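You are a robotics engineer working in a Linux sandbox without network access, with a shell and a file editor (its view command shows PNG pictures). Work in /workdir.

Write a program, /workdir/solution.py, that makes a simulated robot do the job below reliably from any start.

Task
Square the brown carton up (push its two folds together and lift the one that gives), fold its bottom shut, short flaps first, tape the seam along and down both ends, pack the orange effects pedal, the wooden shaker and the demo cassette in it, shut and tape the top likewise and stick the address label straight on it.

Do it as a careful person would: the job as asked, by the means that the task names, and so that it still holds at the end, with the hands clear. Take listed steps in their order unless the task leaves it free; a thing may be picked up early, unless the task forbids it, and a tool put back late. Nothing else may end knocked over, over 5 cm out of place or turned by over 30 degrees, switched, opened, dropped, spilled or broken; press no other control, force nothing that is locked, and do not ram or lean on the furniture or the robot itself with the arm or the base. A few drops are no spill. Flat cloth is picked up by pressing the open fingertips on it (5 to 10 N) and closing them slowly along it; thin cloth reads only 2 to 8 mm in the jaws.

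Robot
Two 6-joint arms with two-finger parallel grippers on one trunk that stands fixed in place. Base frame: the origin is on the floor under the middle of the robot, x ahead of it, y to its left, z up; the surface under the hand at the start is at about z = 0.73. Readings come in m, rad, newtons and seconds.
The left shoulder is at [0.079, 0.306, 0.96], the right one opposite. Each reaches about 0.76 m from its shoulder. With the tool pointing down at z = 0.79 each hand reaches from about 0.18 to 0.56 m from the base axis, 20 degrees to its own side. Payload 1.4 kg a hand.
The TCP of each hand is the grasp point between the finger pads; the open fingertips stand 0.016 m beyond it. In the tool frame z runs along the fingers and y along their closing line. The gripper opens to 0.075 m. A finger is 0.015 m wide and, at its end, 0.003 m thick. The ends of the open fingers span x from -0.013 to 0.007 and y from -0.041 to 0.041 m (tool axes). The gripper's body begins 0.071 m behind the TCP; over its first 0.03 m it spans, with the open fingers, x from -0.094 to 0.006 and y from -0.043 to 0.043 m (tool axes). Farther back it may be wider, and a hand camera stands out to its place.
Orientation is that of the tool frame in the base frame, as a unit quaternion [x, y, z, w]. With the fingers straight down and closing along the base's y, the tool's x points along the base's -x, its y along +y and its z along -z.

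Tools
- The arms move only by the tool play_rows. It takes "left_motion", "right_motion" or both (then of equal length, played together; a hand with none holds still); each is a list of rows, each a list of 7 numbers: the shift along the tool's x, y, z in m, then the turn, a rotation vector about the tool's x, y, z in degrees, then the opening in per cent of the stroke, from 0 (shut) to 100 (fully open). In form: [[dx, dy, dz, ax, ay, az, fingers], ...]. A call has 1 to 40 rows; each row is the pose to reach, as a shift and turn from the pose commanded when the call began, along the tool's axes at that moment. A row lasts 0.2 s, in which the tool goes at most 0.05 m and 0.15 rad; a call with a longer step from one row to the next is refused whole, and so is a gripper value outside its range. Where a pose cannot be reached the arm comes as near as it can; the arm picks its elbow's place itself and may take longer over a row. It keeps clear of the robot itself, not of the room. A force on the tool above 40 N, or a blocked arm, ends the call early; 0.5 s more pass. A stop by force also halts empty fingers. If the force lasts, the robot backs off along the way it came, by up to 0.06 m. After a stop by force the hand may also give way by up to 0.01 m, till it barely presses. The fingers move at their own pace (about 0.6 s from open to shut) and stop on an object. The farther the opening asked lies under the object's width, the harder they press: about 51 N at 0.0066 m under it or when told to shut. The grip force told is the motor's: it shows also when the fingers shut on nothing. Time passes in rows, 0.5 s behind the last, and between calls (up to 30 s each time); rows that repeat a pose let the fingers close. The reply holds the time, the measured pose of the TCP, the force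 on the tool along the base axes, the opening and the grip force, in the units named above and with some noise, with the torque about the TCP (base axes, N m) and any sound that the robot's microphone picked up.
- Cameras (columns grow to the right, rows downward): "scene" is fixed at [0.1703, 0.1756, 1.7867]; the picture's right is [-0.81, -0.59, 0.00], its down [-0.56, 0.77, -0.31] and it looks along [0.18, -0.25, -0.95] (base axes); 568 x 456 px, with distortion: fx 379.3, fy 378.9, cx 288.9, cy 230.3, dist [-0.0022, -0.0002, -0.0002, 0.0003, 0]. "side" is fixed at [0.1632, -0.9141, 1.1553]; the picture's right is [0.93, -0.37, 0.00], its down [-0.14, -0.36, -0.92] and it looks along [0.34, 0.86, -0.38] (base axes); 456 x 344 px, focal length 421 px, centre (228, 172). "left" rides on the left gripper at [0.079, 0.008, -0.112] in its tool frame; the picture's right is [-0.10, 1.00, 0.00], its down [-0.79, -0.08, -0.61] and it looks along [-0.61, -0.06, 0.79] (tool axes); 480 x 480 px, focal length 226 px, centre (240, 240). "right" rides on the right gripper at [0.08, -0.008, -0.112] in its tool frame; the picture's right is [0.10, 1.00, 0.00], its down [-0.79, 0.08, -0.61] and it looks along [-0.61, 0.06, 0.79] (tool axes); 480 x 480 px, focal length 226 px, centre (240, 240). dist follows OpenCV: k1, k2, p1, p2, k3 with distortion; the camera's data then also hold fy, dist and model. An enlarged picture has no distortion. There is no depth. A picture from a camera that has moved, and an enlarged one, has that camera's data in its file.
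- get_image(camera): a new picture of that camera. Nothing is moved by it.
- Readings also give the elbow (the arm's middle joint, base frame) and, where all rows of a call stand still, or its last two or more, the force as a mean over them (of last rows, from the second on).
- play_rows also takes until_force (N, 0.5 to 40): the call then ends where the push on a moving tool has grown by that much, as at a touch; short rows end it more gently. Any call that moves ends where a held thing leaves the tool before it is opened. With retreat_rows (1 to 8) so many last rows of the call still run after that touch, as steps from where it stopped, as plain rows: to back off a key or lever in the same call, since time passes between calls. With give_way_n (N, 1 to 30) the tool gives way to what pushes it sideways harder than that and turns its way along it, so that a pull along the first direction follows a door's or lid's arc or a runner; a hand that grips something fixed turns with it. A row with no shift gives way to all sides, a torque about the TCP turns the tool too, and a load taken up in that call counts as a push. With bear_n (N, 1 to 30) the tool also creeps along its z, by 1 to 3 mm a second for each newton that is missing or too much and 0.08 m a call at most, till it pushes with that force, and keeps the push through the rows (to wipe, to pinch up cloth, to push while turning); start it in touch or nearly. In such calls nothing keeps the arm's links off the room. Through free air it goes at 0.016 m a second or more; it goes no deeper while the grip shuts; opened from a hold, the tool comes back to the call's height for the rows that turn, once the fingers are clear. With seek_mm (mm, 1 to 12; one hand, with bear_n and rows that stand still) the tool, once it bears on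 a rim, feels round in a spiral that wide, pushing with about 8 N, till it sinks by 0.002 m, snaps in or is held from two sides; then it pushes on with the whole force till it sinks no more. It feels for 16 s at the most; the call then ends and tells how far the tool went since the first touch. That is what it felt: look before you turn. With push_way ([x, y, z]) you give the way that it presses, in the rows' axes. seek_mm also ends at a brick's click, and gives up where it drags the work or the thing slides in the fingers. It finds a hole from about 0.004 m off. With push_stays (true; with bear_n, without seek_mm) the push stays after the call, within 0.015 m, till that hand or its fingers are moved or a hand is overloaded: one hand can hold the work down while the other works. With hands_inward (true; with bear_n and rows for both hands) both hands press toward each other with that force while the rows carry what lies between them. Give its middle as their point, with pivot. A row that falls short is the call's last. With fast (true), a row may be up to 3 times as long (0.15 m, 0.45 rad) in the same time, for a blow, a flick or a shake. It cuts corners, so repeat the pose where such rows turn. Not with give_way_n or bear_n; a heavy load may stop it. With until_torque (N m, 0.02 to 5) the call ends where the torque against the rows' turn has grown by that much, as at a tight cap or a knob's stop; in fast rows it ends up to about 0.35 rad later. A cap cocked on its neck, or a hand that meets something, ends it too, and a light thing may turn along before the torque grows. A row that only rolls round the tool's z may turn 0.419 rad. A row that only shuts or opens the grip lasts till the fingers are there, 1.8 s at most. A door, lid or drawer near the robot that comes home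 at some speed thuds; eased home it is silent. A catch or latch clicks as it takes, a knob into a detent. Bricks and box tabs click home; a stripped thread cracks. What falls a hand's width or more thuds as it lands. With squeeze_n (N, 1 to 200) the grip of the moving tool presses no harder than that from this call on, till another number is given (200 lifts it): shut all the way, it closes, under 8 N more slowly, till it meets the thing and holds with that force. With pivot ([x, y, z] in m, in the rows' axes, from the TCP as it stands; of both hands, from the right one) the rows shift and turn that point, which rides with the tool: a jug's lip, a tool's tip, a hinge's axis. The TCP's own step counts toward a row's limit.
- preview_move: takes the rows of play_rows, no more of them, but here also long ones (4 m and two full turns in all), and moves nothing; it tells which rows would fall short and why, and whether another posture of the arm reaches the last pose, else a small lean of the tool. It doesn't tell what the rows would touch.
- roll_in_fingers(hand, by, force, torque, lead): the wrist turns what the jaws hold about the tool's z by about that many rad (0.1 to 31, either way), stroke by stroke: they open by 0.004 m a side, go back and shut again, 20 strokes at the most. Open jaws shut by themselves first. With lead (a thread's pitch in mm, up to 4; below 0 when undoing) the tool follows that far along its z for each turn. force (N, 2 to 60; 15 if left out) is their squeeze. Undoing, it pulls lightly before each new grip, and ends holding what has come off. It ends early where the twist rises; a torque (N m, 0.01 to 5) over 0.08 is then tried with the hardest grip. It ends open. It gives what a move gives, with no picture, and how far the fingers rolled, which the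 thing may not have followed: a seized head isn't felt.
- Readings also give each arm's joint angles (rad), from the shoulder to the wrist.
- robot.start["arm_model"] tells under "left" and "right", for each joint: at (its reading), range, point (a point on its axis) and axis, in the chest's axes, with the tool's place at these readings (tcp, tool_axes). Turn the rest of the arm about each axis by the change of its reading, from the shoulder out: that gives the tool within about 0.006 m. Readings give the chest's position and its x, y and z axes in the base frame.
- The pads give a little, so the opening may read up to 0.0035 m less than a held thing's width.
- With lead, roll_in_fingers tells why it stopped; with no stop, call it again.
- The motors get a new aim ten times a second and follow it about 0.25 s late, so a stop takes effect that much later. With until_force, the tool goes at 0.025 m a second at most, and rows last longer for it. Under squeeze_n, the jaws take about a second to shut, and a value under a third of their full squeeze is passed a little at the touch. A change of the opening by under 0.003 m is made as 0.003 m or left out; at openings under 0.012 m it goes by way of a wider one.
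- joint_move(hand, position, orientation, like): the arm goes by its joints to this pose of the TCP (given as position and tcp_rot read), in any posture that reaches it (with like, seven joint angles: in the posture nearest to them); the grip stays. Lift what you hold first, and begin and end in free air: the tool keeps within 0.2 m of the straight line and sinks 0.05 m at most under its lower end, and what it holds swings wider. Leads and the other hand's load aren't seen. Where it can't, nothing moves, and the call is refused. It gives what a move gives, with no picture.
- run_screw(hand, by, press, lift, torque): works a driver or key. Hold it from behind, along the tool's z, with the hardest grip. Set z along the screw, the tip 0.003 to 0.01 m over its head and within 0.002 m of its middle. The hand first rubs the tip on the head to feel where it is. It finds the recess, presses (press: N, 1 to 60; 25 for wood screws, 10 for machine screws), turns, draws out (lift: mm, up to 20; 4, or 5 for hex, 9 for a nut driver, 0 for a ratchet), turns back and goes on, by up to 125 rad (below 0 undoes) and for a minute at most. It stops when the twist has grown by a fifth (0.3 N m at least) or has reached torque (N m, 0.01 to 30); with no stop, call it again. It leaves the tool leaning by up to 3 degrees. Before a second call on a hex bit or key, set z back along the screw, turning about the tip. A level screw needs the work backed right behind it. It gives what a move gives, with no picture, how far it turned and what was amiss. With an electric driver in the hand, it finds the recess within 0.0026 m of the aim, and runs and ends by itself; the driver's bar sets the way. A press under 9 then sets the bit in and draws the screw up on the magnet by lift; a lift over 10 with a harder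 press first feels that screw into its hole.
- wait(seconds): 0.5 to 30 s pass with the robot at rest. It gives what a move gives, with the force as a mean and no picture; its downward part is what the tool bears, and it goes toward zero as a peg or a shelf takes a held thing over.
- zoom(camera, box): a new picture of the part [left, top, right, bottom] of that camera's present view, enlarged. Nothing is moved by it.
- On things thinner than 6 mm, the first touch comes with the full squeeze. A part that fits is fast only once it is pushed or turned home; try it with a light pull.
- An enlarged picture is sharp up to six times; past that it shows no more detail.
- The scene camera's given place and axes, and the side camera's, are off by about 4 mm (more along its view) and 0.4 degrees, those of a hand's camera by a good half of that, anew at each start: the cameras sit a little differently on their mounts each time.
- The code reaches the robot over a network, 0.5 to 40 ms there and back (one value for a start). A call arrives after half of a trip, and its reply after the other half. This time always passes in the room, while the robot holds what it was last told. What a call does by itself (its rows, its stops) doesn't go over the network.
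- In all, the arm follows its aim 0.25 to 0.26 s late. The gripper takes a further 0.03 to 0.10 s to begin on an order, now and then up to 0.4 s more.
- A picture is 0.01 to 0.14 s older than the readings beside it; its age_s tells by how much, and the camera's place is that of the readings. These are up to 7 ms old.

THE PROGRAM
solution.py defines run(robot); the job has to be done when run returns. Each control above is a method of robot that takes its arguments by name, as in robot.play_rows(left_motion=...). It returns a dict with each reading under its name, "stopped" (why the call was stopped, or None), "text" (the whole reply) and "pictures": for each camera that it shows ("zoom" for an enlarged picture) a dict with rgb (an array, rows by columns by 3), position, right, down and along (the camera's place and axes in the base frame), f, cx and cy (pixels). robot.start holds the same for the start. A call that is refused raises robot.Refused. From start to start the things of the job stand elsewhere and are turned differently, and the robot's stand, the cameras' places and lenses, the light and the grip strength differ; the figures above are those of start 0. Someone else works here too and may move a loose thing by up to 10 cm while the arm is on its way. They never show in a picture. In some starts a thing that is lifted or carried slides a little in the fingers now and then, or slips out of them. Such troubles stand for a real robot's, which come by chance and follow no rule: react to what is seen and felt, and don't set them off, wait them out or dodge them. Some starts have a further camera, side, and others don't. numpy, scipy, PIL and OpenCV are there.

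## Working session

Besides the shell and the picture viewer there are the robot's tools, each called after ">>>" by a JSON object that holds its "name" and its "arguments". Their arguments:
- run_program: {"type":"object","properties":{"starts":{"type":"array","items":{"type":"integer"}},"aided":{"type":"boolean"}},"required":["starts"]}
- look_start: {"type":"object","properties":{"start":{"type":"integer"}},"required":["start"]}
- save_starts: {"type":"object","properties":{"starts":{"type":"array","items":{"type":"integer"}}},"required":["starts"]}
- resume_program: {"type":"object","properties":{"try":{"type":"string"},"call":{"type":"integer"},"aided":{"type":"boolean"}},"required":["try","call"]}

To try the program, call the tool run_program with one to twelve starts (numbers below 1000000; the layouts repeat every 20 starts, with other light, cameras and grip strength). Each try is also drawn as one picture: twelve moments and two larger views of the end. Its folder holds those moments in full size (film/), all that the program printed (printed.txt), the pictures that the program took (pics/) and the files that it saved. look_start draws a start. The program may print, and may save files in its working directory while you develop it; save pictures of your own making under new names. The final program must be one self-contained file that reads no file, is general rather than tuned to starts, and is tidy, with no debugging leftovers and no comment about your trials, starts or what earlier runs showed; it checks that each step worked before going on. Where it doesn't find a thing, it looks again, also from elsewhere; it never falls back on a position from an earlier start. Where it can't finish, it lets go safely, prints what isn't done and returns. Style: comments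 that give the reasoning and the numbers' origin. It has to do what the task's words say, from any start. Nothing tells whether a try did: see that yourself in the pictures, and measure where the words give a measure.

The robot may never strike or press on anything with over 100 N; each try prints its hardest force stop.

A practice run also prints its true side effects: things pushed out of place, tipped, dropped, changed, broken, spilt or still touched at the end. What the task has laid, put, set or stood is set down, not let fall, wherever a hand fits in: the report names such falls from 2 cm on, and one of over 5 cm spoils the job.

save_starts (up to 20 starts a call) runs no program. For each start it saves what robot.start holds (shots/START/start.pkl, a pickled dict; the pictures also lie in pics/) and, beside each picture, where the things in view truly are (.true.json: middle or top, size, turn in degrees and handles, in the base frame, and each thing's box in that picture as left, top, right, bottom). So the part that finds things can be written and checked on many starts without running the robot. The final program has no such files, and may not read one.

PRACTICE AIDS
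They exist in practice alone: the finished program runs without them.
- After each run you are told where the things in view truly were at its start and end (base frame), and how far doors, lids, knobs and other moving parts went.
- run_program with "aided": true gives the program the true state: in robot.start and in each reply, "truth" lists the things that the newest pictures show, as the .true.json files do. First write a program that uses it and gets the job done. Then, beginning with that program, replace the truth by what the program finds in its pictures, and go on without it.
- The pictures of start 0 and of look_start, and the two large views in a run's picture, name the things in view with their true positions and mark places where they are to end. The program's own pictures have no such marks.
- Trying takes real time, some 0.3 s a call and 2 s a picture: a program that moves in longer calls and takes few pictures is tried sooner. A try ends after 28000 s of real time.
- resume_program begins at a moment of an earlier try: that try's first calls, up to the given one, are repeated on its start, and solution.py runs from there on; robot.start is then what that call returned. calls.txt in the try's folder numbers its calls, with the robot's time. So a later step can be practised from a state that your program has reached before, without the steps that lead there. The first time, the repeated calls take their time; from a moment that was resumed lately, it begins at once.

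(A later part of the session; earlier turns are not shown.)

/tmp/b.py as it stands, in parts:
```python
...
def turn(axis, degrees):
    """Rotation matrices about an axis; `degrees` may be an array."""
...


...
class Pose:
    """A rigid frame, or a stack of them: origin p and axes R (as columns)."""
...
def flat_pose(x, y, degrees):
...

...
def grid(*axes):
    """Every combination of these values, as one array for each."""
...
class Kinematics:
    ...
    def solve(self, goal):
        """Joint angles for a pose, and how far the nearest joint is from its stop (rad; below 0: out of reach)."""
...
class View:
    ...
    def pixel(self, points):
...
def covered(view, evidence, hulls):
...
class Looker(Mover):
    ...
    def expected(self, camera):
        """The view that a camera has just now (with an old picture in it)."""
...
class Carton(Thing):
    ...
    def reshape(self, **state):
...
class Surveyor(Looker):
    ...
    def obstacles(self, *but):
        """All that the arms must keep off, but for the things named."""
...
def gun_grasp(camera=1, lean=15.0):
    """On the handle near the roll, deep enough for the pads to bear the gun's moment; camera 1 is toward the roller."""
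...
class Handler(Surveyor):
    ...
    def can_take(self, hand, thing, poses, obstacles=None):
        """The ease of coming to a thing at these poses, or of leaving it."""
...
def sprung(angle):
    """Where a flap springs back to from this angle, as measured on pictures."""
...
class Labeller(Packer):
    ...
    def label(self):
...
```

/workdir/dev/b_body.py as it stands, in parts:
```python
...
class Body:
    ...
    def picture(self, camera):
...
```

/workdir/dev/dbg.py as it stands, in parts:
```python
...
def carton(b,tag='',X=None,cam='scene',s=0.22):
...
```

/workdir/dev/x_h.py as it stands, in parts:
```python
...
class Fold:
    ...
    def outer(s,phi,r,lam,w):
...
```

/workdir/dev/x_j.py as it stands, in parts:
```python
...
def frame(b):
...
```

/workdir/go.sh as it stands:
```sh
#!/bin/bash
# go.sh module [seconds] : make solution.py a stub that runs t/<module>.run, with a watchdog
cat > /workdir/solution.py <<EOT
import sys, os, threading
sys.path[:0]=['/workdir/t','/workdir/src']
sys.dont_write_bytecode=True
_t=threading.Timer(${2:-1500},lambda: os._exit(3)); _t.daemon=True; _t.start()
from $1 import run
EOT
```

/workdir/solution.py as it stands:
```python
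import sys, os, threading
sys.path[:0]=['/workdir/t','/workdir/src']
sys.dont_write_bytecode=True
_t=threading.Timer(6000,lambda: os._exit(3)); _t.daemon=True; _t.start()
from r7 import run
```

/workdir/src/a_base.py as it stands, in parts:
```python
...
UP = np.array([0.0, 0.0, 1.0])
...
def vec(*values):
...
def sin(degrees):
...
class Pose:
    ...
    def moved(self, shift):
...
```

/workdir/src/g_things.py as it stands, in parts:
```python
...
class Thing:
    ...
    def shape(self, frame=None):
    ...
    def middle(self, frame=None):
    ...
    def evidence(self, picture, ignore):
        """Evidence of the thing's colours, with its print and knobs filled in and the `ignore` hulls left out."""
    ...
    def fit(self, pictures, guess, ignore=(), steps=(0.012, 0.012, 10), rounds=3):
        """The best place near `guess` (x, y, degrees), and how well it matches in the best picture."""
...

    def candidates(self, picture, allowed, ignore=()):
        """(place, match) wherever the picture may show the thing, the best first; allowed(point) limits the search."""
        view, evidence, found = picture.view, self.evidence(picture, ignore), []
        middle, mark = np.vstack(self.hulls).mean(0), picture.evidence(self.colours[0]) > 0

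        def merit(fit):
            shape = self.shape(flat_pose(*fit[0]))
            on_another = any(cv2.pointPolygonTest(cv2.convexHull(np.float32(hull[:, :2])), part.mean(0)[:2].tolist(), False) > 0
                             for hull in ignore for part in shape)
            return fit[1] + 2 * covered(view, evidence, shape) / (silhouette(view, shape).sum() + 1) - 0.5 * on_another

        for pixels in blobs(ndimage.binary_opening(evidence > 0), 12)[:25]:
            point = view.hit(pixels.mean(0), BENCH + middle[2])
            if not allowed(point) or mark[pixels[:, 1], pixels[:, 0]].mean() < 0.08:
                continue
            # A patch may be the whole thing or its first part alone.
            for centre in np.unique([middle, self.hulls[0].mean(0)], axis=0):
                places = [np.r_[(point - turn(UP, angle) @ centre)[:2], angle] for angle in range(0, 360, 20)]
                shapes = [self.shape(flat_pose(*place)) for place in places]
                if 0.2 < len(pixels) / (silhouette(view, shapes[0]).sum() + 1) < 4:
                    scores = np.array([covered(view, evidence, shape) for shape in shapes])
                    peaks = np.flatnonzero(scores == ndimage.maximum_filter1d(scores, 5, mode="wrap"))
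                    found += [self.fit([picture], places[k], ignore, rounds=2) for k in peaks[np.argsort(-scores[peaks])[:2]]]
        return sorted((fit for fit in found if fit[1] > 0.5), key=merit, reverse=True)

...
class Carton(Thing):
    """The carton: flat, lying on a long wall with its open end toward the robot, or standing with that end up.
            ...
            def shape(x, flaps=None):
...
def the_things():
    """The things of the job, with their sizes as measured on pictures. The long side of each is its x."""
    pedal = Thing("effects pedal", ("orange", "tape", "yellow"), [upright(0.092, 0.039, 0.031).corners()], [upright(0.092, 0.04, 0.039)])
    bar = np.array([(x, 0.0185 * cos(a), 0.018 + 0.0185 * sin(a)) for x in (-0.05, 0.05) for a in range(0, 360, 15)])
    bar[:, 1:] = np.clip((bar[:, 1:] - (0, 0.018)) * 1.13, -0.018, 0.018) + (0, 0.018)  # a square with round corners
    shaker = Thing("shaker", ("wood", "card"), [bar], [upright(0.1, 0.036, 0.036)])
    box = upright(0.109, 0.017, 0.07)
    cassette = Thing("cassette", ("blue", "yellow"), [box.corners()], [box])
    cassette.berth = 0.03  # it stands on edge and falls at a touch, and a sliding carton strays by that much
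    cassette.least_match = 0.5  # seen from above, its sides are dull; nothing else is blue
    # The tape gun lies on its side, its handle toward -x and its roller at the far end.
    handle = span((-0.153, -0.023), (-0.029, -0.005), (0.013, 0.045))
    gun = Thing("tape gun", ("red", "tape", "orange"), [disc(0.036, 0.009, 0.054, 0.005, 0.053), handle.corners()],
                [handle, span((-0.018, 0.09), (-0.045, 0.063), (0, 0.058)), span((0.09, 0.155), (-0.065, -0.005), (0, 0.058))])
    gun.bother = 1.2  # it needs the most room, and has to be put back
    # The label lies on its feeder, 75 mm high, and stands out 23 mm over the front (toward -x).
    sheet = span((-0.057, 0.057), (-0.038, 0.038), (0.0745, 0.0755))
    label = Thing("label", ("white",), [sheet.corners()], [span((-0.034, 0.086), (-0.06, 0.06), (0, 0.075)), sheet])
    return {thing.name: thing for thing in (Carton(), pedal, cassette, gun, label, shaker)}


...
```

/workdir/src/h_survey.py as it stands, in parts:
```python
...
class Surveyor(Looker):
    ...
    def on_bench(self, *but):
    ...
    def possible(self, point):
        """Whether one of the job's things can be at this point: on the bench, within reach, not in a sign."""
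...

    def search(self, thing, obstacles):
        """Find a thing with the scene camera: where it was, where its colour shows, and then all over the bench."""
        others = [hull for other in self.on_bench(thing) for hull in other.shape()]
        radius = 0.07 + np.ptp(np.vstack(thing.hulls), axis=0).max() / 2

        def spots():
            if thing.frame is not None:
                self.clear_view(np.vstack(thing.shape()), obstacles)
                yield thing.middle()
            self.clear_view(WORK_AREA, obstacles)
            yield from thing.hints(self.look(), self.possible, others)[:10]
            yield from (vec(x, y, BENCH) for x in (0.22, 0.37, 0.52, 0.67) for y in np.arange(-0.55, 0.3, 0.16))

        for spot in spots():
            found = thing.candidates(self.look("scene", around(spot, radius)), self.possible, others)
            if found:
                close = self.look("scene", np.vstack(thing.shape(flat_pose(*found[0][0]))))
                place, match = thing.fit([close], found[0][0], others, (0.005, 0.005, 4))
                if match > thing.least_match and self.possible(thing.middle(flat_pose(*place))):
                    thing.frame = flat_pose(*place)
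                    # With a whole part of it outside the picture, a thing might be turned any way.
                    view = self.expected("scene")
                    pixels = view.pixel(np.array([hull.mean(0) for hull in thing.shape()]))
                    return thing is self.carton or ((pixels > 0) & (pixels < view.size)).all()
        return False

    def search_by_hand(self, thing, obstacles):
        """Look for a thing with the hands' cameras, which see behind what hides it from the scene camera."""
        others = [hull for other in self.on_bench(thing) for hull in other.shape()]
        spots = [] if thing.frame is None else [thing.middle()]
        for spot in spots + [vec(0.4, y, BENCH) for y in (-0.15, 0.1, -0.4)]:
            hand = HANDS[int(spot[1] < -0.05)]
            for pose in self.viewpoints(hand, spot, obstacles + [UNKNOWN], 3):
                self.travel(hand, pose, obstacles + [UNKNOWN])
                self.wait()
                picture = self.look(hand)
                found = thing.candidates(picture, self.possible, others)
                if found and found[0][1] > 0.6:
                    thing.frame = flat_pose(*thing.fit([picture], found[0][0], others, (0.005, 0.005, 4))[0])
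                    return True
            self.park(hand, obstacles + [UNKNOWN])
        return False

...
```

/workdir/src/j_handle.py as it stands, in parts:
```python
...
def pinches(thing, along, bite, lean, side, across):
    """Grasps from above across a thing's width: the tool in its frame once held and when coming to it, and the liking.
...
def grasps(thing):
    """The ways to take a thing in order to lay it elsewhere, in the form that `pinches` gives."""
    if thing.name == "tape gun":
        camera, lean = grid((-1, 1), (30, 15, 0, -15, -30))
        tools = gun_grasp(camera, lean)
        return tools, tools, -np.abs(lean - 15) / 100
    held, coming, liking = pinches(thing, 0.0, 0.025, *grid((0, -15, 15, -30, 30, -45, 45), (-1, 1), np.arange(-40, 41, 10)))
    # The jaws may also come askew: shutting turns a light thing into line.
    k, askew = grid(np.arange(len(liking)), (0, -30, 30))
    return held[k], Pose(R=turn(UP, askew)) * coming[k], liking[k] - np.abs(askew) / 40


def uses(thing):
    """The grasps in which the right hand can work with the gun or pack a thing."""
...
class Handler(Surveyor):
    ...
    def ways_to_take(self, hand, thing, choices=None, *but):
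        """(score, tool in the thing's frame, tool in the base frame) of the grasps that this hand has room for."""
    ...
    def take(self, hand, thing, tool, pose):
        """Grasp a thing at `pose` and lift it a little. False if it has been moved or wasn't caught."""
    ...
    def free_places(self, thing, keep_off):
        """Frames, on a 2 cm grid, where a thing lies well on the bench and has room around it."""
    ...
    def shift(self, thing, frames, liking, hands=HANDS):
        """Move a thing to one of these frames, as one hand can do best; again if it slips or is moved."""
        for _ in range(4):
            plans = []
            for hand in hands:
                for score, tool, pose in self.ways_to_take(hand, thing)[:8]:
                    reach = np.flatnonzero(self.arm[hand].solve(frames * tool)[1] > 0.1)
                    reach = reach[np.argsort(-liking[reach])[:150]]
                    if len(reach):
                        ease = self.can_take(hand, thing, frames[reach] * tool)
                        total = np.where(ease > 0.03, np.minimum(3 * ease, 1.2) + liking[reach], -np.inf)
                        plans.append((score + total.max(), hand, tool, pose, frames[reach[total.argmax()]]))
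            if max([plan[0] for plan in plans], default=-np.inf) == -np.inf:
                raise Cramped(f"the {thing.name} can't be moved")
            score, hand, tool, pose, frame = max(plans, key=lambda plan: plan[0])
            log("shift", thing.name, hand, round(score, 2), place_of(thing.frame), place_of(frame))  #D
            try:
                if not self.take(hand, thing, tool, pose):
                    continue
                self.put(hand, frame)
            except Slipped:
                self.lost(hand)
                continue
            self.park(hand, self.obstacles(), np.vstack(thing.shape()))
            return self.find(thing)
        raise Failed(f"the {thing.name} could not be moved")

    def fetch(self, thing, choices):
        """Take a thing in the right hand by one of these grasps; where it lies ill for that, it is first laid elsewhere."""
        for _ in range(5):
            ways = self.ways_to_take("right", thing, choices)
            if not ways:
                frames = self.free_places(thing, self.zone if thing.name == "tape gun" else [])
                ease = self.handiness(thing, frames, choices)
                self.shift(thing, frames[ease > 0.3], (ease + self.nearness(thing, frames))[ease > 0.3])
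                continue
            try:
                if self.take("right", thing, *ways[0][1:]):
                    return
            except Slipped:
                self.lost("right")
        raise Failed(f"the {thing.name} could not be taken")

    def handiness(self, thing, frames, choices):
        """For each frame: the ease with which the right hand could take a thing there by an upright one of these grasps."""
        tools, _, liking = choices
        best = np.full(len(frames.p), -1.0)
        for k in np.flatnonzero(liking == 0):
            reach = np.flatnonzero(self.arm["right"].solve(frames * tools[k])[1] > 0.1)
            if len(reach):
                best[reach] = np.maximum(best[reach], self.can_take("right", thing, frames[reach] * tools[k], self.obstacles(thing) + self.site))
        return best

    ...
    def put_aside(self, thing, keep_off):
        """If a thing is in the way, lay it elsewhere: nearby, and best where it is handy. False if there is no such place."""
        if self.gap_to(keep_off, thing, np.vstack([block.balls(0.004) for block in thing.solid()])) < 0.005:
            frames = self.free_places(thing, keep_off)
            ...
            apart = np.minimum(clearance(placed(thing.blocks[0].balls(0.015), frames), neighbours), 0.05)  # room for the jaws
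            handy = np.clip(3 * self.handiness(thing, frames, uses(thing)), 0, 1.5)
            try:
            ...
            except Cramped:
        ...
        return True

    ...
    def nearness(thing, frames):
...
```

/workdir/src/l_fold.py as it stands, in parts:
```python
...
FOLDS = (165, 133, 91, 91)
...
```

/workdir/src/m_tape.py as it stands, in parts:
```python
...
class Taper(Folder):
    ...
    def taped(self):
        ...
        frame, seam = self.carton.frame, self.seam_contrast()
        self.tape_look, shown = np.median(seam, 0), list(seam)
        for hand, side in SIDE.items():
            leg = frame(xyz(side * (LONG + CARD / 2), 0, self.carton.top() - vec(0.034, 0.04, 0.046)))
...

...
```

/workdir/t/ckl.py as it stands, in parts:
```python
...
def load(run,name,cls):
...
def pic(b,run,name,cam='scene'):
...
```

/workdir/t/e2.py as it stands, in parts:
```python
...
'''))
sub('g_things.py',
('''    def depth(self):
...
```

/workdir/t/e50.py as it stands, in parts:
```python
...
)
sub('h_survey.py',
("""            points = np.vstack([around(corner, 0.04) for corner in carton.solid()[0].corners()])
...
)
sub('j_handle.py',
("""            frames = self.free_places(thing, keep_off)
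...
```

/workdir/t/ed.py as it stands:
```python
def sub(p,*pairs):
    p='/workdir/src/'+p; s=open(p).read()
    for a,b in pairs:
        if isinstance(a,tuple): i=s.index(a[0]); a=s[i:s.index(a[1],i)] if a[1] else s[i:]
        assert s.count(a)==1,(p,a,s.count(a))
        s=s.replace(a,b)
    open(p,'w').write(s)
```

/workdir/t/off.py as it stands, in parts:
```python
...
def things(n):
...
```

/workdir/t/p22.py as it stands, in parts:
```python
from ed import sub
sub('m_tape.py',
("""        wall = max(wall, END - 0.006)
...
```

View /workdir/v/a.png

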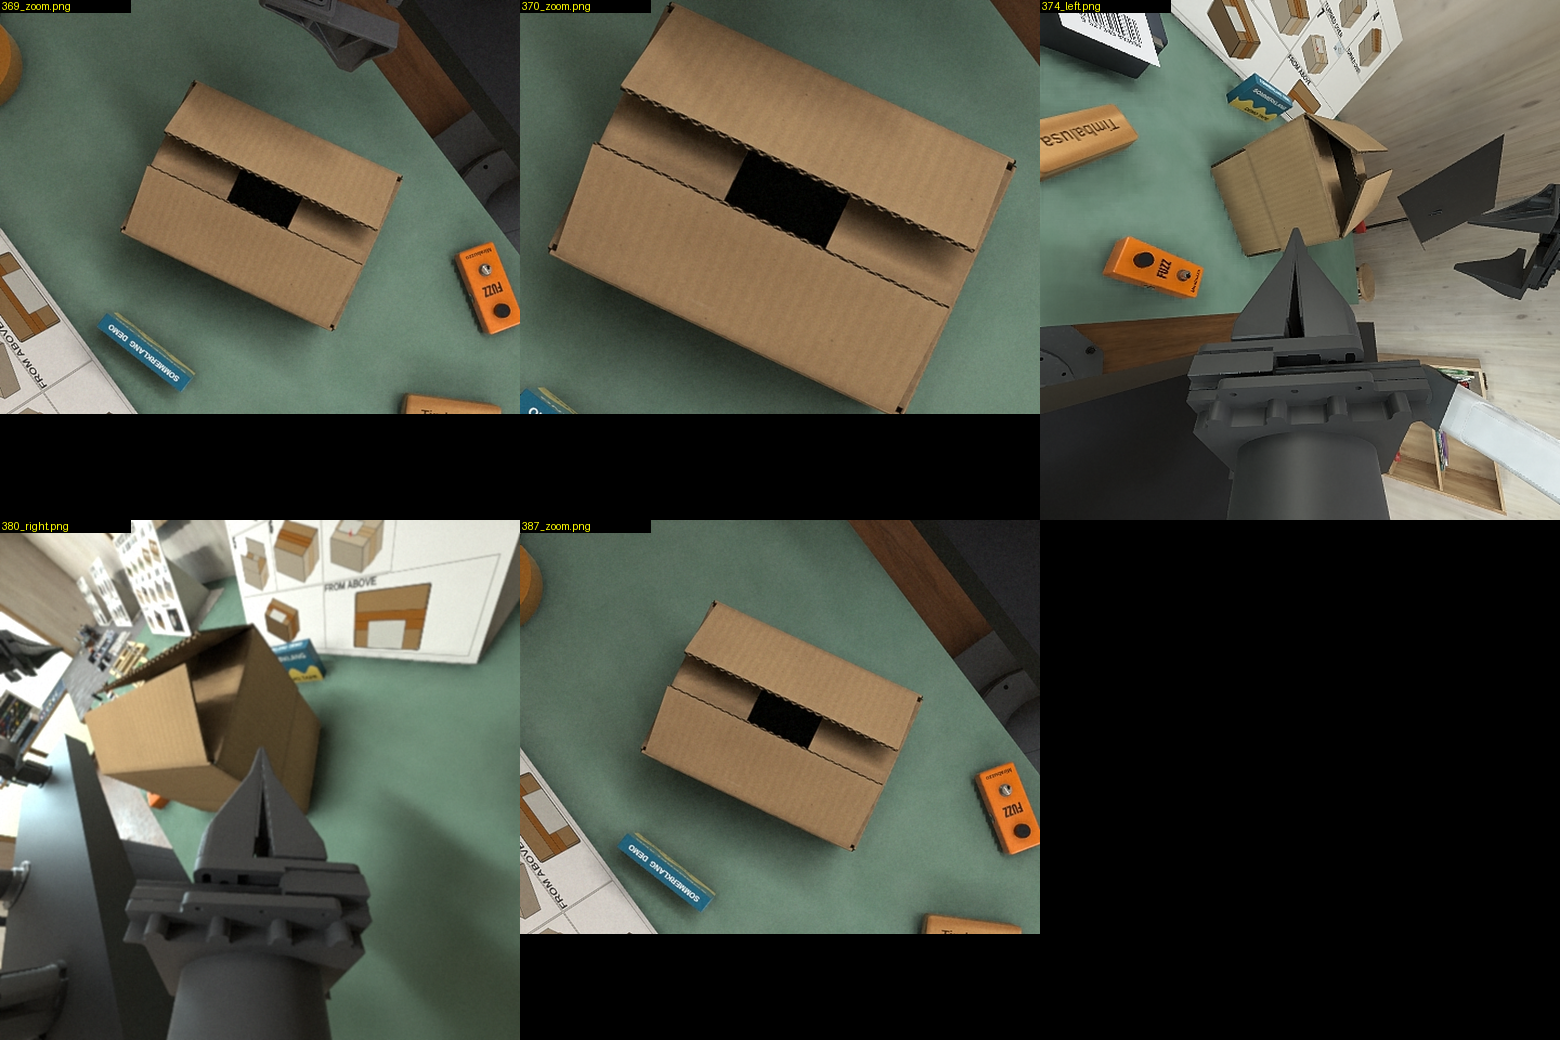

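```bash
cd /workdir; cp -r src old/src_112; cd t; cat > e1.py <<'EOF'
from ed import sub
sub('g_things.py',
('''    def candidates(self, picture, allowed, ignore=()):''','''    def shown(self, picture, frame, ignore):
        """For each of its parts: the share of it that a picture shows in its colours, 0.65 to 1 when all is in sight."""
        view, coloured = picture.view, self.evidence(picture, ignore) > 0
        return [covered(view, coloured, [hull]) / cv2.contourArea(cv2.convexHull(view.pixel(hull).astype(np.float32)))
                for hull in self.shape(frame)]

    def candidates(self, picture, allowed, ignore=()):'''),
('''    return {thing.name: thing for thing in (Carton(), pedal''','''    label.least_match = 0.8  # it matches by 0.98, and a part of an instruction sheet by up to 0.7
    return {thing.name: thing for thing in (Carton(), pedal'''))
sub('h_survey.py',
(('''                if match > thing.least_match and''','''        return False

    def search_by_hand'''),
'''                shown = thing.shown(close, flat_pose(*place), others)
                if match > thing.least_match and max(shown) > 0.2 and self.possible(thing.middle(flat_pose(*place))):
                    thing.frame = flat_pose(*place)
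                    # With much of a part hidden or outside the picture, a thing might be turned any way.
                    return thing is self.carton or min(shown) > 0.4
'''),
('''[vec(0.4, y, BENCH) for y in (-0.15, 0.1, -0.4)]''','''[vec(x, y, BENCH) for x, y in ((0.3, 0), (0.45, -0.15), (0.45, 0.15), (0.4, -0.45))]'''),
('''    def search(self, thing, obstacles):''','''    def in_sight(self, points):
        """Whether points are inside the scene camera's picture."""
        view = self.expected("scene")
        pixels = view.pixel(points)
        return ((pixels > 0) & (pixels < view.size)).all(-1)

    def search(self, thing, obstacles):'''))
EOF
python3 e1.py; cat > p33.py <<'EOF'
from ckl import *
from q_job import *
def test(run,mark,name,zs):
    b=load(run,mark,Worker); t=b.things[name]; others=[h for o in b.on_bench(t) for h in o.shape()]
    p=[pic(b,run,z) for z in zs]
    found=t.candidates(p[0],b.possible,others); print([(np.round(f[0],3),round(f[1],2)) for f in found])
    for f in found[:3]:
        place,m=t.fit([p[1]],f[0],others,(0.005,0.005,4)); print(place,m,t.shown(p[1],flat_pose(*place),others))
if __name__=='__main__':
    test('112_start40','survey','tape gun',['101_zoom','102_zoom'])
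    test('112_start47','close1','tape gun',['367_zoom','368_zoom'])
    test('112_start56','survey','shaker',['079_zoom','080_zoom'])
EOF
python3 p33.py
```

```text
[(array([ 0.622, -0.615, -0.622]), 0.97), (array([ 0.623, -0.615, -0.587]), 0.97), (array([ 0.623, -0.614, -0.349]), 0.97), (array([ 0.659, -0.643, 76.411]), 0.93), (array([ 0.665, -0.643, 85.909]), 0.92), (array([  0.688,  -0.629, 126.602]), 0.91)]
[ 0.6224 -0.6142 -0.3894] 0.9625334739685059 [0.7604237035522061, 0.34032408965229505]
[ 0.6222 -0.6142 -0.371 ] 0.9622802734375 [0.7601257508836214, 0.34016589249675466]
[ 0.6223 -0.6138 -0.0966] 0.9642842411994934 [0.7607741658653566, 0.3390026921403247]
[(array([ 0.549, -0.599, 43.696]), 0.96), (array([ 0.549, -0.599, 43.576]), 0.96), (array([  0.604,  -0.557, 182.46 ]), 0.7), (array([  0.604,  -0.557, 181.573]), 0.7)]
[ 0.549  -0.5987 43.9679] 0.9618184566497803 [0.815990643892691, 0.8112231741602712]
[ 0.5487 -0.5989 43.8905] 0.9619427919387817 [0.8164417684914118, 0.809415625931935]
[  0.6043  -0.5564 183.2286] 0.8736924529075623 [0.8152585936324122, 0.020329479804931792]
[]
```

```bash
cd /workdir/t; cat > p34.py <<'EOF'
from ckl import *
from q_job import *
b=load('112_start47','close1',Worker); t=b.things['tape gun']; t.frame=flat_pose(0.549,-0.599,44)
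cam,lean,across=grid((-1,1),(45,30,15,0,-15,-30,-45),(-30,-15,0,15,30))
tools=gun_grasp(cam,lean); mid=vec(-0.055,-0.017,0.029)
coming=Pose(mid,turn(vec(1,0,0),across))*Pose(-mid)*tools
e=b.can_take('right',t,t.frame*coming)
print(np.round(e.reshape(2,7,5),2))
m=b.arm['right'].solve(t.frame*coming)[1]; print(np.round(m.reshape(2,7,5)/0.35,2))
m=b.arm['right'].solve(t.frame*coming*Pose(-0.06*UP))[1]; print(np.round(m.reshape(2,7,5)/0.35,2))
print([(o.name,np.round(o.frame.p,2)) for o in b.ground.blocks])
EOF
python3 p34.py
```

```text
[[[ 0.8   0.57 -1.52 -2.45 -3.31]
  [ 0.88  0.84 -1.49 -2.52 -3.47]
  [ 0.96  0.62 -1.57 -2.63 -3.61]
  [ 0.91 -0.21 -1.76 -2.78 -3.73]
  [ 0.56 -1.11 -2.02 -2.96 -3.82]
  [-0.89 -1.56 -2.36 -3.15 -3.88]
  [-1.6  -2.17 -2.76 -3.35 -3.91]]

 [[-0.77 -0.98 -1.67 -2.37 -3.02]
  [ 0.13  0.18 -1.52 -2.39 -3.2 ]
  [ 0.56  0.56 -1.48 -2.48 -3.39]
  [ 0.91  0.7  -1.55 -2.6  -3.56]
  [ 0.76  0.33 -1.73 -2.77 -3.72]
  [ 0.29 -1.   -2.   -2.97 -3.85]
  [-0.43 -1.54 -2.38 -3.2  -3.96]]]
[[[ 1.49  0.71 -1.39 -2.19 -2.95]
  [ 1.7   0.84 -1.4  -2.26 -3.07]
  [ 1.9   0.62 -1.49 -2.37 -3.18]
  [ 1.9  -0.21 -1.66 -2.49 -3.28]
  [ 1.19 -1.11 -1.88 -2.64 -3.35]
  [-0.89 -1.51 -2.16 -2.8  -3.39]
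  [-1.52 -2.   -2.49 -2.97 -3.42]]

 [[ 1.02 -0.98 -1.55 -2.12 -2.65]
  [ 1.52  0.18 -1.44 -2.14 -2.8 ]
  [ 1.33  0.66 -1.41 -2.21 -2.95]
  [ 1.13  0.7  -1.45 -2.31 -3.1 ]
  [ 0.88  0.33 -1.58 -2.44 -3.24]
  [ 0.54 -0.95 -1.79 -2.61 -3.36]
  [-0.01 -1.35 -2.09 -2.81 -3.47]]]
[[[ 1.18  0.78 -1.52 -2.45 -3.31]
  [ 1.55  1.12 -1.49 -2.52 -3.47]
  [ 1.85  1.   -1.57 -2.63 -3.61]
  [ 2.14  0.36 -1.76 -2.78 -3.73]
  [ 1.7  -1.06 -2.02 -2.96 -3.82]
  [-0.06 -1.56 -2.36 -3.15 -3.88]
  [-1.6  -2.17 -2.76 -3.35 -3.91]]

 [[ 1.41 -0.96 -1.67 -2.37 -3.02]
  [ 1.7   0.57 -1.52 -2.39 -3.2 ]
  [ 1.4   1.03 -1.48 -2.48 -3.39]
  [ 1.11  1.02 -1.55 -2.6  -3.56]
  [ 0.76  0.52 -1.73 -2.77 -3.72]
  [ 0.29 -1.   -2.   -2.97 -3.85]
  [-0.43 -1.54 -2.38 -3.2  -3.96]]]
[('sign', array([ 0.77, -0.22,  0.81])), ('part', array([0.43, 0.2 , 0.76])), ('part', array([0.29, 0.26, 0.76])), ('desk', array([ 0.61, -1.02,  1.05]))]
```

```bash
cd /workdir/t; cat > e2.py <<'EOF'
from ed import sub
sub('j_handle.py',
(('''        camera, lean = grid((-1, 1), (30, 15, 0, -15, -30))''','''    held, coming, liking = pinches('''),
'''        camera, lean, across = grid((-1, 1), (30, 15, 0, -15, -30), (0, -15, 15))
        tools = gun_grasp(camera, lean)
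        coming = Pose(tools.p + np.outer(np.abs(sin(across)), 0.015 * UP), turn(vec(1, 0, 0), across) @ tools.R)
        return tools, coming, -np.abs(lean - 15) / 100 - np.abs(across) / 15
'''),
('''        """Move a thing to one of these frames, as one hand can do best; again if it slips or is moved."""
''','''        """Move a thing to one of these frames, as one hand can do best; again if it slips or is moved."""
        liking = liking + 0.6 * self.in_sight(frames(np.vstack(thing.hulls))).all(-1)
'''),
(('''            if not ways:
                frames = self.free_places''','''            try:
                if self.take("right"'''),
'''            if not ways:
                try:
                    self.lay_ready(thing, choices)
                except Cramped:
                    if self.ways_to_take("right", thing):
                        raise
                    self.lay_ready(thing, grasps(thing))  # first to where the right hand gets at it at all
                continue
'''),
('''    def handiness(self, thing, frames, choices):
''','''    def lay_ready(self, thing, choices):
        frames = self.free_places(thing, self.zone if thing.name == "tape gun" else [])
        ease = self.handiness(thing, frames, choices)
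        self.shift(thing, frames[ease > 0.3], (ease + self.nearness(thing, frames))[ease > 0.3])

    def handiness(self, thing, frames, choices, more=()):
'''),
('''self.obstacles(thing) + self.site))''','''self.obstacles(thing) + list(more)))'''),
('''np.clip(3 * self.handiness(thing, frames, uses(thing)), 0, 1.5)''','''np.interp(self.handiness(thing, frames, uses(thing), self.site), (0, 0.4, 0.9), (0, 1.2, 1.7))'''))
sub('m_tape.py',
('''        self.tape_look, shown = np.median(seam, 0), list(seam)
''','''        if np.sum(seam[:, 1] < -8) >= 3:  # the dark inside shows between flaps that have sprung up again
            self.carton.reshape(flaps=vec(90, 74, 49, 49))
            return False
        self.tape_look, shown = np.median(seam, 0), list(seam)
'''))
EOF
python3 e2.py; grep -h "^tape" ../runs/1[01]*/log.txt | awk 'length>120' | python3 -c "
import sys,json,numpy as np
for l in sys.stdin:
    a=np.array(json.loads(l[5:])); 
    if a[1].min()<-3.5: print((a[1]<-8).sum(), a[1].min(), np.median(a[0]), end=' | ')
"; grep -n "def turn\|def aim\|def grid\|class Pose" -A6 ../src/a_base.py | head -60; grep -n "49\|74" ../src/l_fold.py | head
```

```text
2 -12.7 -0.4 | 2 -11.0 -0.5 | 1 -10.3 0.0 | 0 -4.5 0.0 | 0 -5.9 0.1 | 5 -15.0 -0.2 | 5 -16.4 0.1 | 5 -13.5 -0.1 | 6 -19.2 -0.2 | 5 -22.0 -0.4 | 0 -4.3 0.0 | 1 -8.2 0.0 | 49:def turn(axis, degrees):
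50-    """Rotation matrices about an axis; `degrees` may be an array."""
51-    return Rotation.from_rotvec(unit(axis) * np.asarray(degrees, float)[..., None] * DEG).as_matrix()
52-
53-
54-def rotvec(matrix):
55-    return Rotation.from_matrix(matrix).as_rotvec()
--
78:class Pose:
79-    """A rigid frame, or a stack of them: origin p and axes R (as columns)."""
80-
81-    def __init__(self, p=(0, 0, 0), R=None):
82-        p, R = np.array(p, float), np.eye(3) if R is None else np.array(R, float)
83-        self.p, self.R = p + 0 * R[..., 0], R + 0 * p[..., None]
84-
--
108:    def turned(self, axis, degrees, about=None):
109-        about = self.p if about is None else about
110-        R = turn(axis, degrees)
111-        return Pose(about + R @ (self.p - about), R @ self.R)
112-
113-    def toward(self, other, share):
114-        part = Rotation.from_rotvec(share * rotvec(other.R @ self.R.T)).as_matrix()
--
131:def aim(along, camera_side):
132-    """Tool axes with the fingers along `along` and the camera (tool x) toward `camera_side`."""
133-    z = unit(along)
134-    x = unit(camera_side - z * dot(camera_side, z)[..., None])
135-    return np.stack([x, np.cross(z, x), z + 0 * x], -1)
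136-
137-
138:def grid(*axes):
139-    """Every combination of these values, as one array for each."""
140-    return [values.ravel() for values in np.meshgrid(*map(np.atleast_1d, axes), indexing="ij")]
141-
142-
143-class Kinematics:
144-    """One arm's geometry, read from robot.start["arm_model"], for its six real joints.
```

```bash
cd /workdir; cat src/l_fold.py
```

```text
from k_open import *

# How far each flap is folded. A short one that springs back to under 82 degrees wedges the long ones, so the left one is
# tucked right in. The things in the carton leave the right one no room for that: it is held down instead.
FOLDS = (165, 133, 91, 91)
# The stages of a fold: the flap's angle, the tool's lean, how far from the hinge the fingertip is, and the push in N.
# The creases give at 0.27 and 0.39 N m, as measured with the arm; the pushes are a little above what that takes.
SHORT_FOLD = ((0, 55, 0.051, 5), (12, 55, 0.051, 10), (25, 55, 0.051, 9.5), (40, 55, 0.051, 7), (55, 55, 0.051, 5.5),
              (72, 42, 0.048, 5.5), (87, 22, 0.048, 5.5), (100, 3, 0.048, 5.5))
LONG_FOLD = ((0, 55, 0.053, 7), (12, 55, 0.053, 13.5), (25, 55, 0.053, 11.5), (40, 52, 0.055, 8), (55, 45, 0.057, 7),
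             (68, 28, 0.06, 8.5), (80, 12, 0.06, 7), (91, 0, 0.06, 9))
SIDE = {"left": -1, "right": 1}


def sprung(angle):
    """Where a flap springs back to from this angle, as measured on pictures."""
    return np.clip(0.59 * (angle - 8), 0, 90)


def stretch(camera, forward):
    """A finger is a wedge of 42 degrees. Leaning along a flap's edge, it is crossed by that so many times farther back."""
    return np.maximum(cos(42) / cos(np.minimum(42 + camera * forward, 85)), 1 / cos(forward))


def ploughing(flap, side, camera, forward, along):
    """The stages (angle, tool, opening, downward push, where that acts) of folding a flap with one hand.

    A sideways push would slide the light carton away. So the hand comes from over the carton, and the slope of a finger
    ploughs the flap's edge inward with a force that points mostly down; later the fingertip presses on its face.
    A short flap has to go far past the level: there the other finger backs the wall, and the jaws squeeze the two.
    """
    upright = turn(flap.out, forward) @ aim(-UP, np.multiply.outer(camera, flap.along))
    shift, wide, stages = np.multiply.outer(along, flap.along), 0.07 * (side < 2), []

    def add(angle, tip, lean, opening, push, at):
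        tool = tipped(tip + shift + flap.normal(lean) * opening / 2, turn(flap.along, -lean) @ upright)
        stages.append((angle, tool, opening, push, at + shift))

    for angle, lean, radius, push in SHORT_FOLD if wide else LONG_FOLD:
        if angle < 60:
            # Farther back the finger thickens fast, which adds to its slope.
            back = np.minimum((FLAP - radius) * stretch(camera, forward), 0.035)
            thick, overlap = np.interp(back, (0.012, 0.024, 0.052), (0.005, 0.007, 0.02)), back / stretch(camera, forward)
            at, lean = flap.point(angle, FLAP, CARD / 2), lean - np.interp(thick, (0.007, 0.012), (0, 8))
            tip = at - overlap[..., None] * flap.direction(lean) + thick[..., None] * flap.normal(lean)
        else:
            tip = at = flap.point(angle, radius, 0.003)
        add(angle, tip, lean, wide, push, at)
    for angle in np.arange(117, FOLDS[side] + 1, 16):
        at = flap.point(angle, np.interp(angle, (100, 165), (0.048, 0.038)), CARD / 2)
        opening = (flap.hinge - at) @ flap.out + np.interp(angle, (100, 135), (0.022, 0.002))
        add(angle, at, 0, opening, 1 + 6.3 * sin(angle), at)
    return stages


class Folder(Opener):
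    """Folds the flaps of the standing carton."""

    def close(self):
        """Fold the four flaps in, the short ones first."""
        carton = self.carton
        for side in (1, 0, 2, 3)[carton.folded:]:
            tried = []
            for _ in range(4):
                if side == 1 and carton.shear < 84.5 and not carton.sealed:
                    self.true_up()
                before = carton.frame
                done = self.fold(side, tried)
                self.track()
                # A fold moves the carton by about a centimetre; by much more only if that gives way instead of the flap.
                if side > 1 and before.gap(carton.frame)[0] > 0.03:
                    self.doubt(side)
                if done and carton.flaps[side] > sprung(FOLDS[side]) - 9:
                    carton.folded += 1
                    break
            else:
                raise Failed("a flap does not fold")

    def doubt(self, side):
        """Take a long flap for hardly folded: from above, its inside looks like what it covers."""
        self.carton.flaps[side] = 20.0
        self.carton.reshape(folded=side)

    def plan_fold(self, side, tried):
        """The hand that has the more room to fold a flap, its stages, and the room that these take.

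        A style (camera's side, lean along the flap, place on it) that is like one of those `tried` is avoided.
        """
        carton = self.carton
        if side < 2:
            styles = grid((-1, 1), np.arange(-30, 31, 10), (-0.04, -0.025, -0.01, 0.01, 0.025, 0.04))
            others = carton.parts([k for k in range(4, 8) if k != 4 + side])
        else:
            styles = grid((-1, 1), np.arange(-60, 61, 10), np.arange(-0.08, 0.081 if side == 3 else -0.03, 0.02))
            others = carton.parts([9 - side]) + [carton.body()]
        styles = np.array(styles)[:, stretch(*styles[:2]) < 2.1]
        stages, plans = ploughing(carton.flap(side), side, *styles), []
        # The leaning finger crosses the flap's edge up to 22 mm above its tip, which must not be too near the corner.
        crossing = np.abs(styles[2] - 0.022 * np.tan(styles[1] * DEG))
        fancy = -3 * np.abs(styles[2]) - 0.5 * stretch(*styles[:2]) - 40 * np.maximum(crossing - 0.09, 0)
        fancy -= 0.4 * sum((np.abs(styles.T - style) < (1, 15, 0.01)).all(1) for style in tried)
        for h in HANDS[:1] if side == 2 else HANDS:
            stations = [(h, stages[i][1], stages[i][2], others) for i in (0, 3, 4, 5, 7, -1)]
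            liking = fancy + 0.25 * np.minimum(self.arm[h].strength(stages[1][1]) - stages[1][3] - 0.5, 0)
            # Close to its shoulder the right arm yields so much that it drags the empty carton along by the far flap.
            liking -= (1 + len(tried) / 2) * (side == 3 and h == "right" and not carton.sealed)
            plans.append(((self.judge(stations)[0] + liking).max(), h, stations, liking))
        _, hand, stations, liking = max(plans)
        k = self.arrange(stations, liking)
        log("fold", side, hand, styles[:, k])  #D
        tried.append(styles[:, k])
        return hand, ploughing(carton.flap(side), side, *styles[:, k]), self.room_for(stations, k)

    def fold(self, side, tried):
        """Fold one flap in, from wherever it stands. False if it doesn't come along."""
        carton, flap = self.carton, self.carton.flap(side)
        hand, stages, room = self.plan_fold(side, tried)
        if side == 2:
            self.hold_short(Cloud("left arm", np.vstack([self.guard(hand, self.pressing(hand, tool, -push * UP))
                                                         for _, tool, _, push, _ in stages])), *room)
        else:
            self.make_way(hand, Pose.stack([stage[1] for stage in stages]))
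        rest = carton.flaps[side]
        first = max(k for k, stage in enumerate(stages) if stage[0] <= rest)
        # A flap that has been bent before is springy up to where it was, and takes the full push only from there on.
        stages = [(angle, tool, opening, push * (np.clip((angle - rest) / (8 + 0.69 * rest), 0.25, 1) if rest else 1), at)
                  for angle, tool, opening, push, at in stages]
        self.reach(hand, stages[first][1].moved(0.04 * UP + 0.01 * flap.out), stages[0][2])
        self.move({hand: stages[first][1]}, speed=0.08)
        reached = first
        while reached < len(stages) and self.plough(hand, flap, *stages[reached]):
            reached += 1
        done = reached == len(stages) and (side > 1 or self.tuck(hand, flap, FOLDS[side]))
        # Jaws that are astride a short flap and its wall go back the way they came, or they would take the carton along.
        for _, tool, self.grip[hand], _, _ in stages[7:min(reached, len(stages) - 1)][::-1] if side < 2 else stages[6:4:-1] * done:
            self.move({hand: tool}, speed=0.06)
        rise = 0.1 * UP if side < 2 or not done else flap.point(45, 0.055, 0.03) - flap.point(68, 0.06)
        self.move({hand: [self.pose(hand), self.pose(hand).moved(rise)]}, speed=0.08)
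        if side == 2:
            self.move({"right": self.cmd["right"].moved(0.09 * UP)}, speed=0.1)
        carton.flaps[side] = max(carton.flaps[side], sprung(stages[reached - (1 if done else 2)][0]) * (reached > 1))
        carton.reshape()
        return done

    def plough(self, hand, flap, angle, tool, opening, push, at):
        """One stage of a fold. False if the flap doesn't come along, or the finger has slipped off it.

        The carton slides under a sideways push of 0.3 of its load. A hand that lags adds to that push, so it is
        made to catch up by a greater load.
        """
        self.grip[hand], slant = opening, np.interp(angle, (0, 12, 25, 55, 68, 90), (0.05, 0.19, 0.14, 0.11, 0.18, 0))
        for push in np.minimum(push + vec(0, 2, 4), self.arm[hand].strength(tool)):
            stopped = self.move({hand: self.arm[hand].pushing(tool, (-push * (UP + slant * flap.out), at))},
                                speed=0.08, spin=25, hold=1)
            behind, high = (self.pose(hand).p - tool.p) @ np.column_stack([flap.out, UP])
            log(now(self), f" push {angle} {push:.0f} {1000 * behind:.0f} {1000 * high:.0f} w {1000 * self.width(hand):.0f}/{1000 * opening:.0f}", np.round(self.force(hand) @ self.carton.frame.R), carton_truth(self))  #D
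            if stopped and "blocked" in stopped:
                return False
            if not 0 < angle < 95 or high + min(behind, 0.01) < 0.005:
                break
        return -0.03 < high < (0.011 if angle < 100 else 0.025)

    def tuck(self, hand, flap, angle):
        """Squeeze a short flap on to this angle. The pad's friction on the wall keeps the hand higher than was asked."""
        depth = (flap.hinge - self.tip(hand))[2]
        opening = depth * np.tan((180 - angle) * DEG) + 0.001
        for _ in range(2):
            self.move({hand: [opening]}, hold=2)
        log(now(self), f" tuck {depth:.4f} w {1000 * self.width(hand):.1f}/{1000 * opening:.1f}", np.round(self.force(hand) @ self.carton.frame.R), np.round(1000 * (flap.hinge - self.tip(hand))[2]), carton_truth(self))  #D
        return depth > 0.012 and self.width(hand) < opening + 0.0045

    def hold_short(self, *keep_off):
        """Hold the right short flap down with the right hand, near the far wall, where the near flap doesn't come."""
        carton, flap = self.carton, self.carton.flap(1)
        flaps = [panel for angle in (0, 30, 60, 90) for panel in carton.parts([6], flaps=np.full(4, angle))] + carton.parts([7])
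        poses = tipped(flap.point(93, 0.042, CARD / 2) + 0.038 * flap.along, orientations(40))
        k = self.arrange([("right", pose, 0.0, flaps + [carton.body()]) for pose in (poses, poses.moved(0.09 * UP))],
                         np.minimum(clearance(self.guard("right", poses), keep_off) / 0.01, 2) - poses.R[:, 2, 2])
        self.make_way("right", poses[k])
        self.reach("right", poses[k].moved(0.09 * UP), 0.0)
        self.settle("right", poses[k].moved(0.025 * UP))
        self.move({"right": self.pressing("right", poses[k], -2 * UP)}, speed=0.05, hold=1)
        peek(self, f"short held {np.round(1000 * (self.pose('right').p - poses[k].p) @ carton.frame.R)} {poses[k].R[:, 2] @ carton.frame.R}")  #D

    def flap_grasps(self, side, along=0.0):
        """The tool, in the carton's frame, pinching a flap's edge in several ways; and the liking for each."""
        flap, angle = self.carton.flap(side, Pose()), self.carton.flaps[side]
        camera, forward = grid((-1, 1), np.arange(-60, 61, 15))
        axes = turn(flap.along, -angle) @ turn(flap.out, forward) @ aim(-UP, np.outer(camera, flap.along))
        return tipped(flap.point(angle, FLAP - 0.02) + along * flap.along, axes), -np.abs(forward) / 200

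    def pinch(self, hand, pose):
        self.reach(hand, pose * Pose(-0.05 * UP), 0.024)
        self.settle(hand, pose)
        self.move({hand: [0.0]}, hold=3, squeeze_n=200)

    def unpinch(self, hand):
        self.move({hand: [0.024] * 3 + [self.cmd[hand] * Pose(-0.05 * UP)]}, speed=0.08)

    def true_up(self):
        """Square the standing tube: moving it may have skewed it, and then the short flaps would catch on the long ones.

        The left hand holds the near wall by its flap, and the right one pushes the far wall along. From anywhere past
        the square the corners spring back to about 87 degrees.
        """
        carton = self.carton
        frame, u = carton.frame, carton.frame.R[:, 0]
        tools, liking = self.flap_grasps(2, -0.06)
        grasp, axes = frame * tools, frame.R @ orientations(60)
        corner = vec(LONG + CARD / 2, 0, carton.depth() + 0.02) - SHORT * heading(carton.shear)

        def pusher(style, angle, gap=0.0):
            return tipped(frame(corner + 0.125 * heading(angle)) + gap * u, axes[style])

        def stations(style):
            right_wall = carton.parts([1, 5])
            return [("right", pusher(style, carton.shear, gap), 0.0, right_wall) for gap in (0.03, 0)] + [("right", pusher(style, 105), 0.0, [])]

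        style = self.styles_for(lambda _, i: stations(i), 1, -0.8 * axes[..., 2] @ u)
        k = self.arrange([("left", pose, 0.024, []) for pose in (grasp * Pose(-0.05 * UP), grasp)] + stations(style.repeat(len(liking))), liking)
        self.reach("right", pusher(style[0], carton.shear, 0.03), 0.0)
        self.pinch("left", grasp[k])
        self.move({"right": [pusher(style[0], carton.shear), self.pressing("right", pusher(style[0], 105), -3 * u)],
                   "left": [grasp[k], self.pressing("left", grasp[k], 3 * u)]}, speed=0.05, hold=2)
        peek(self, f"trued {np.round(axes[style[0]][:, 2] @ frame.R, 2)} {np.round(self.force('left') @ frame.R, 1)} {np.round(self.force('right') @ frame.R, 1)}")  #D
        self.move({"right": [pusher(style[0], 85), pusher(style[0], carton.shear, 0.03)], "left": grasp[k]}, speed=0.05)
        self.unpinch("left")
        carton.frame = frame.moved(SHORT * (cos(87) - cos(carton.shear)) * u)
        carton.reshape(shear=87.0)
        self.track()

    def twist(self, goals, liking):
        """Turn the shut carton to one of these frames, with both hands pressed on its top."""
        carton, axes = self.carton, orientations(45, 15, 12)
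        steps = [Pose.stack([carton.frame.toward(frame, share) for frame in goals]) for share in np.linspace(0, 1, 5)]
        # The hands stay side by side, as seen from the robot, and near the walls, which bear them.
        spot = np.clip(0.11 * heading(-90 - place_of(steps[2][0])[2]), (-0.09, -0.06, 0), (0.09, 0.06, 0))
        between = span((-0.12, 0.2), (-0.015, 0.015), (0, 0.4)).within(Pose(carton.frame.p))

        def tool(hand, frame, style, rise=0.0):
            return tipped(frame(SIDE[hand] * spot + (carton.top() + rise) * UP), axes[style])

        def stations(hand, k, style):
            return [(hand, tool(hand, step[k], style, rise), 0.0, near)
                    for step, near in ((steps[0], [between]), (steps[-1], [])) for rise in (0, 0.04)]

        styles = {h: self.styles_for(lambda k, i: stations(h, k, i), len(liking), -axes[:, 2, 2]) for h in HANDS}
        k = self.arrange([station for h in HANDS for station in stations(h, slice(None), styles[h])], liking,
                         np.concatenate([placed(carton.blocks[0].balls(0.02), step) for step in steps[2::2]], 1))
        log("twist", place_of(carton.frame), place_of(goals[k]), [np.round(axes[styles[h][k]][:, 2], 2) for h in HANDS])  #D
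        ways = {h: [tool(h, step[k], styles[h][k]) for step in steps] for h in HANDS}
        for h in HANDS:
            self.reach(h, ways[h][0].moved(0.04 * UP), 0.0)
        # The bench holds against each hand with 0.3 of its load.
        drags = {h: 0.3 * unit(way[-1].p - way[0].p) for h, way in ways.items()}
        self.move({h: [way[0], self.pressing(h, way[0], -SLIDE_PRESS * UP)]
                   + [self.pressing(h, pose, SLIDE_PRESS * (drags[h] - UP)) for pose in way] for h, way in ways.items()}, speed=0.04, hold=3)
        peek(self, "twisted")  #D
        self.move({h: [self.pose(h), self.pose(h).moved(0.04 * UP)] for h in HANDS}, speed=0.07)
        carton.frame = goals[k]
        self.track()

    def drag(self, goals, liking):
        """Slide the standing carton to one of these frames, by a long flap where they stand up."""
        carton = self.carton
        if carton.flaps.min() == 90:
            straight = goals.R[:, :, 0] @ carton.frame.R[:, 0] > cos(1)
            return self.slide(goals[straight], liking[straight]) if straight[liking.argmax()] else self.twist(goals, liking)
        (near, fancy), (far, _) = self.flap_grasps(2), self.flap_grasps(3)
        goal, style = grid(np.arange(len(goals.p)), np.arange(2 * len(fancy)))
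        tools = Pose.stack([*near, *far])[style]
        start, end, back = carton.frame * tools, goals[goal] * tools, Pose(-0.05 * UP)
        ways = [Pose.stack([carton.frame.toward(frame, share) for frame in goals]) for share in (0.25, 0.5, 0.75, 1)]
        swept = np.concatenate([placed(carton.blocks[0].balls(0.02), way) for way in ways[1::2]], 1)
        k = self.arrange([("right", pose, 0.024, []) for pose in (start * back, start, end, end * back)],
                         liking[goal] + np.tile(fancy, 2)[style], swept, goal)
        log("drag", place_of(carton.frame), place_of(goals[goal[k]]), style[k])  #D
        self.make_way("right", Pose.stack([start[k], end[k]]))
        self.pinch("right", start[k])
        self.move({"right": [way[goal[k]] * tools[k] for way in ways]}, speed=0.06, spin=20, hold=2)
        self.unpinch("right")
        carton.frame = goals[goal[k]]
        self.track()
```

```bash
cd /workdir/t; cat > e3.py <<'EOF'
from ed import sub
sub('m_tape.py',
('''        if np.sum(seam[:, 1] < -8) >= 3:  # the dark inside shows between flaps that have sprung up again
            self.carton.reshape(flaps=vec(90, 74, 49, 49))
''','''        if seam[:, 1].min() < -8 and np.median(seam[:, 0]) < 0.7:  # the dark inside shows: the flaps have sprung up again
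            self.carton.reshape(flaps=sprung(vec(*FOLDS)))
'''))
EOF
python3 e3.py; timeout 560 python3 dry.py 16 12 0 7 2>&1 | cut -c1-900
```

```text
   !! out of reach ['right'] -0.05
   !! out of reach ['right'] -0.04
12:0 ok 68s 165MB |square pe gun:r4.09->(300,-460,-75)  pedal:r2.39->(440,-620,90) ssette:r3.79->(620,-180,45) spread0.09,-0.04,0 |stand @(400,-160,-62) |close1 drag->(460,-120,-54) |turn drag->(400,-160,-62) @(400,-160,-62) |shaker shaker:l3.96->(420,100,45) |cassette ssette:r3.16->(420,-380,30) |tidy pe gun:r3.02->(296,-332,-44)
16:0 ok 74s 183MB |square pe gun:r2.76->(240,-600,-90) ssette:r5.21->(540,-180,-75) drag->(330,-271,-58) spread0.06,0.0,-12 |stand @(380,-240,-66) |seal1 pe gun:r3.94->(260,-600,45) |turn [arr 0.17] drag->(400,-260,-62) @(400,-260,-62) |shaker shaker:l1.59->(300,-20,60) |tidy pe gun:r2.99->(368,-578,11)
0:0 ok 54s 185MB |square pe gun:r3.63->(580,-600,0) spread0.06,-0.04,0 |stand @(380,-220,-66) |seal1 pe gun:r4.15->(500,-540,45) |turn drag->(420,-220,-58) @(420,-220,-58) |cassette ssette:r2.84->(400,-440,-60) |tidy pe gun:r3.49->(508,-523,7)
   !! out of reach ['right'] -0.01
7:0 ok 56s 190MB |square pe gun:r3.5->(560,-620,0) spread0.09,0.0,0 |stand @(400,-220,-62) |seal1 pe gun:r4.15->(500,-540,45) |turn drag->(440,-220,-58) @(440,-220,-58) |cassette uncover3.53/2.55/1.0 drag->(380,-250,-60) |close2 drag->(440,-200,-54) |tidy pe gun:r3.46->(423,-554,-5)
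```

```bash
cd /workdir; ./go.sh r7 6000
```

```text
(no output)
```

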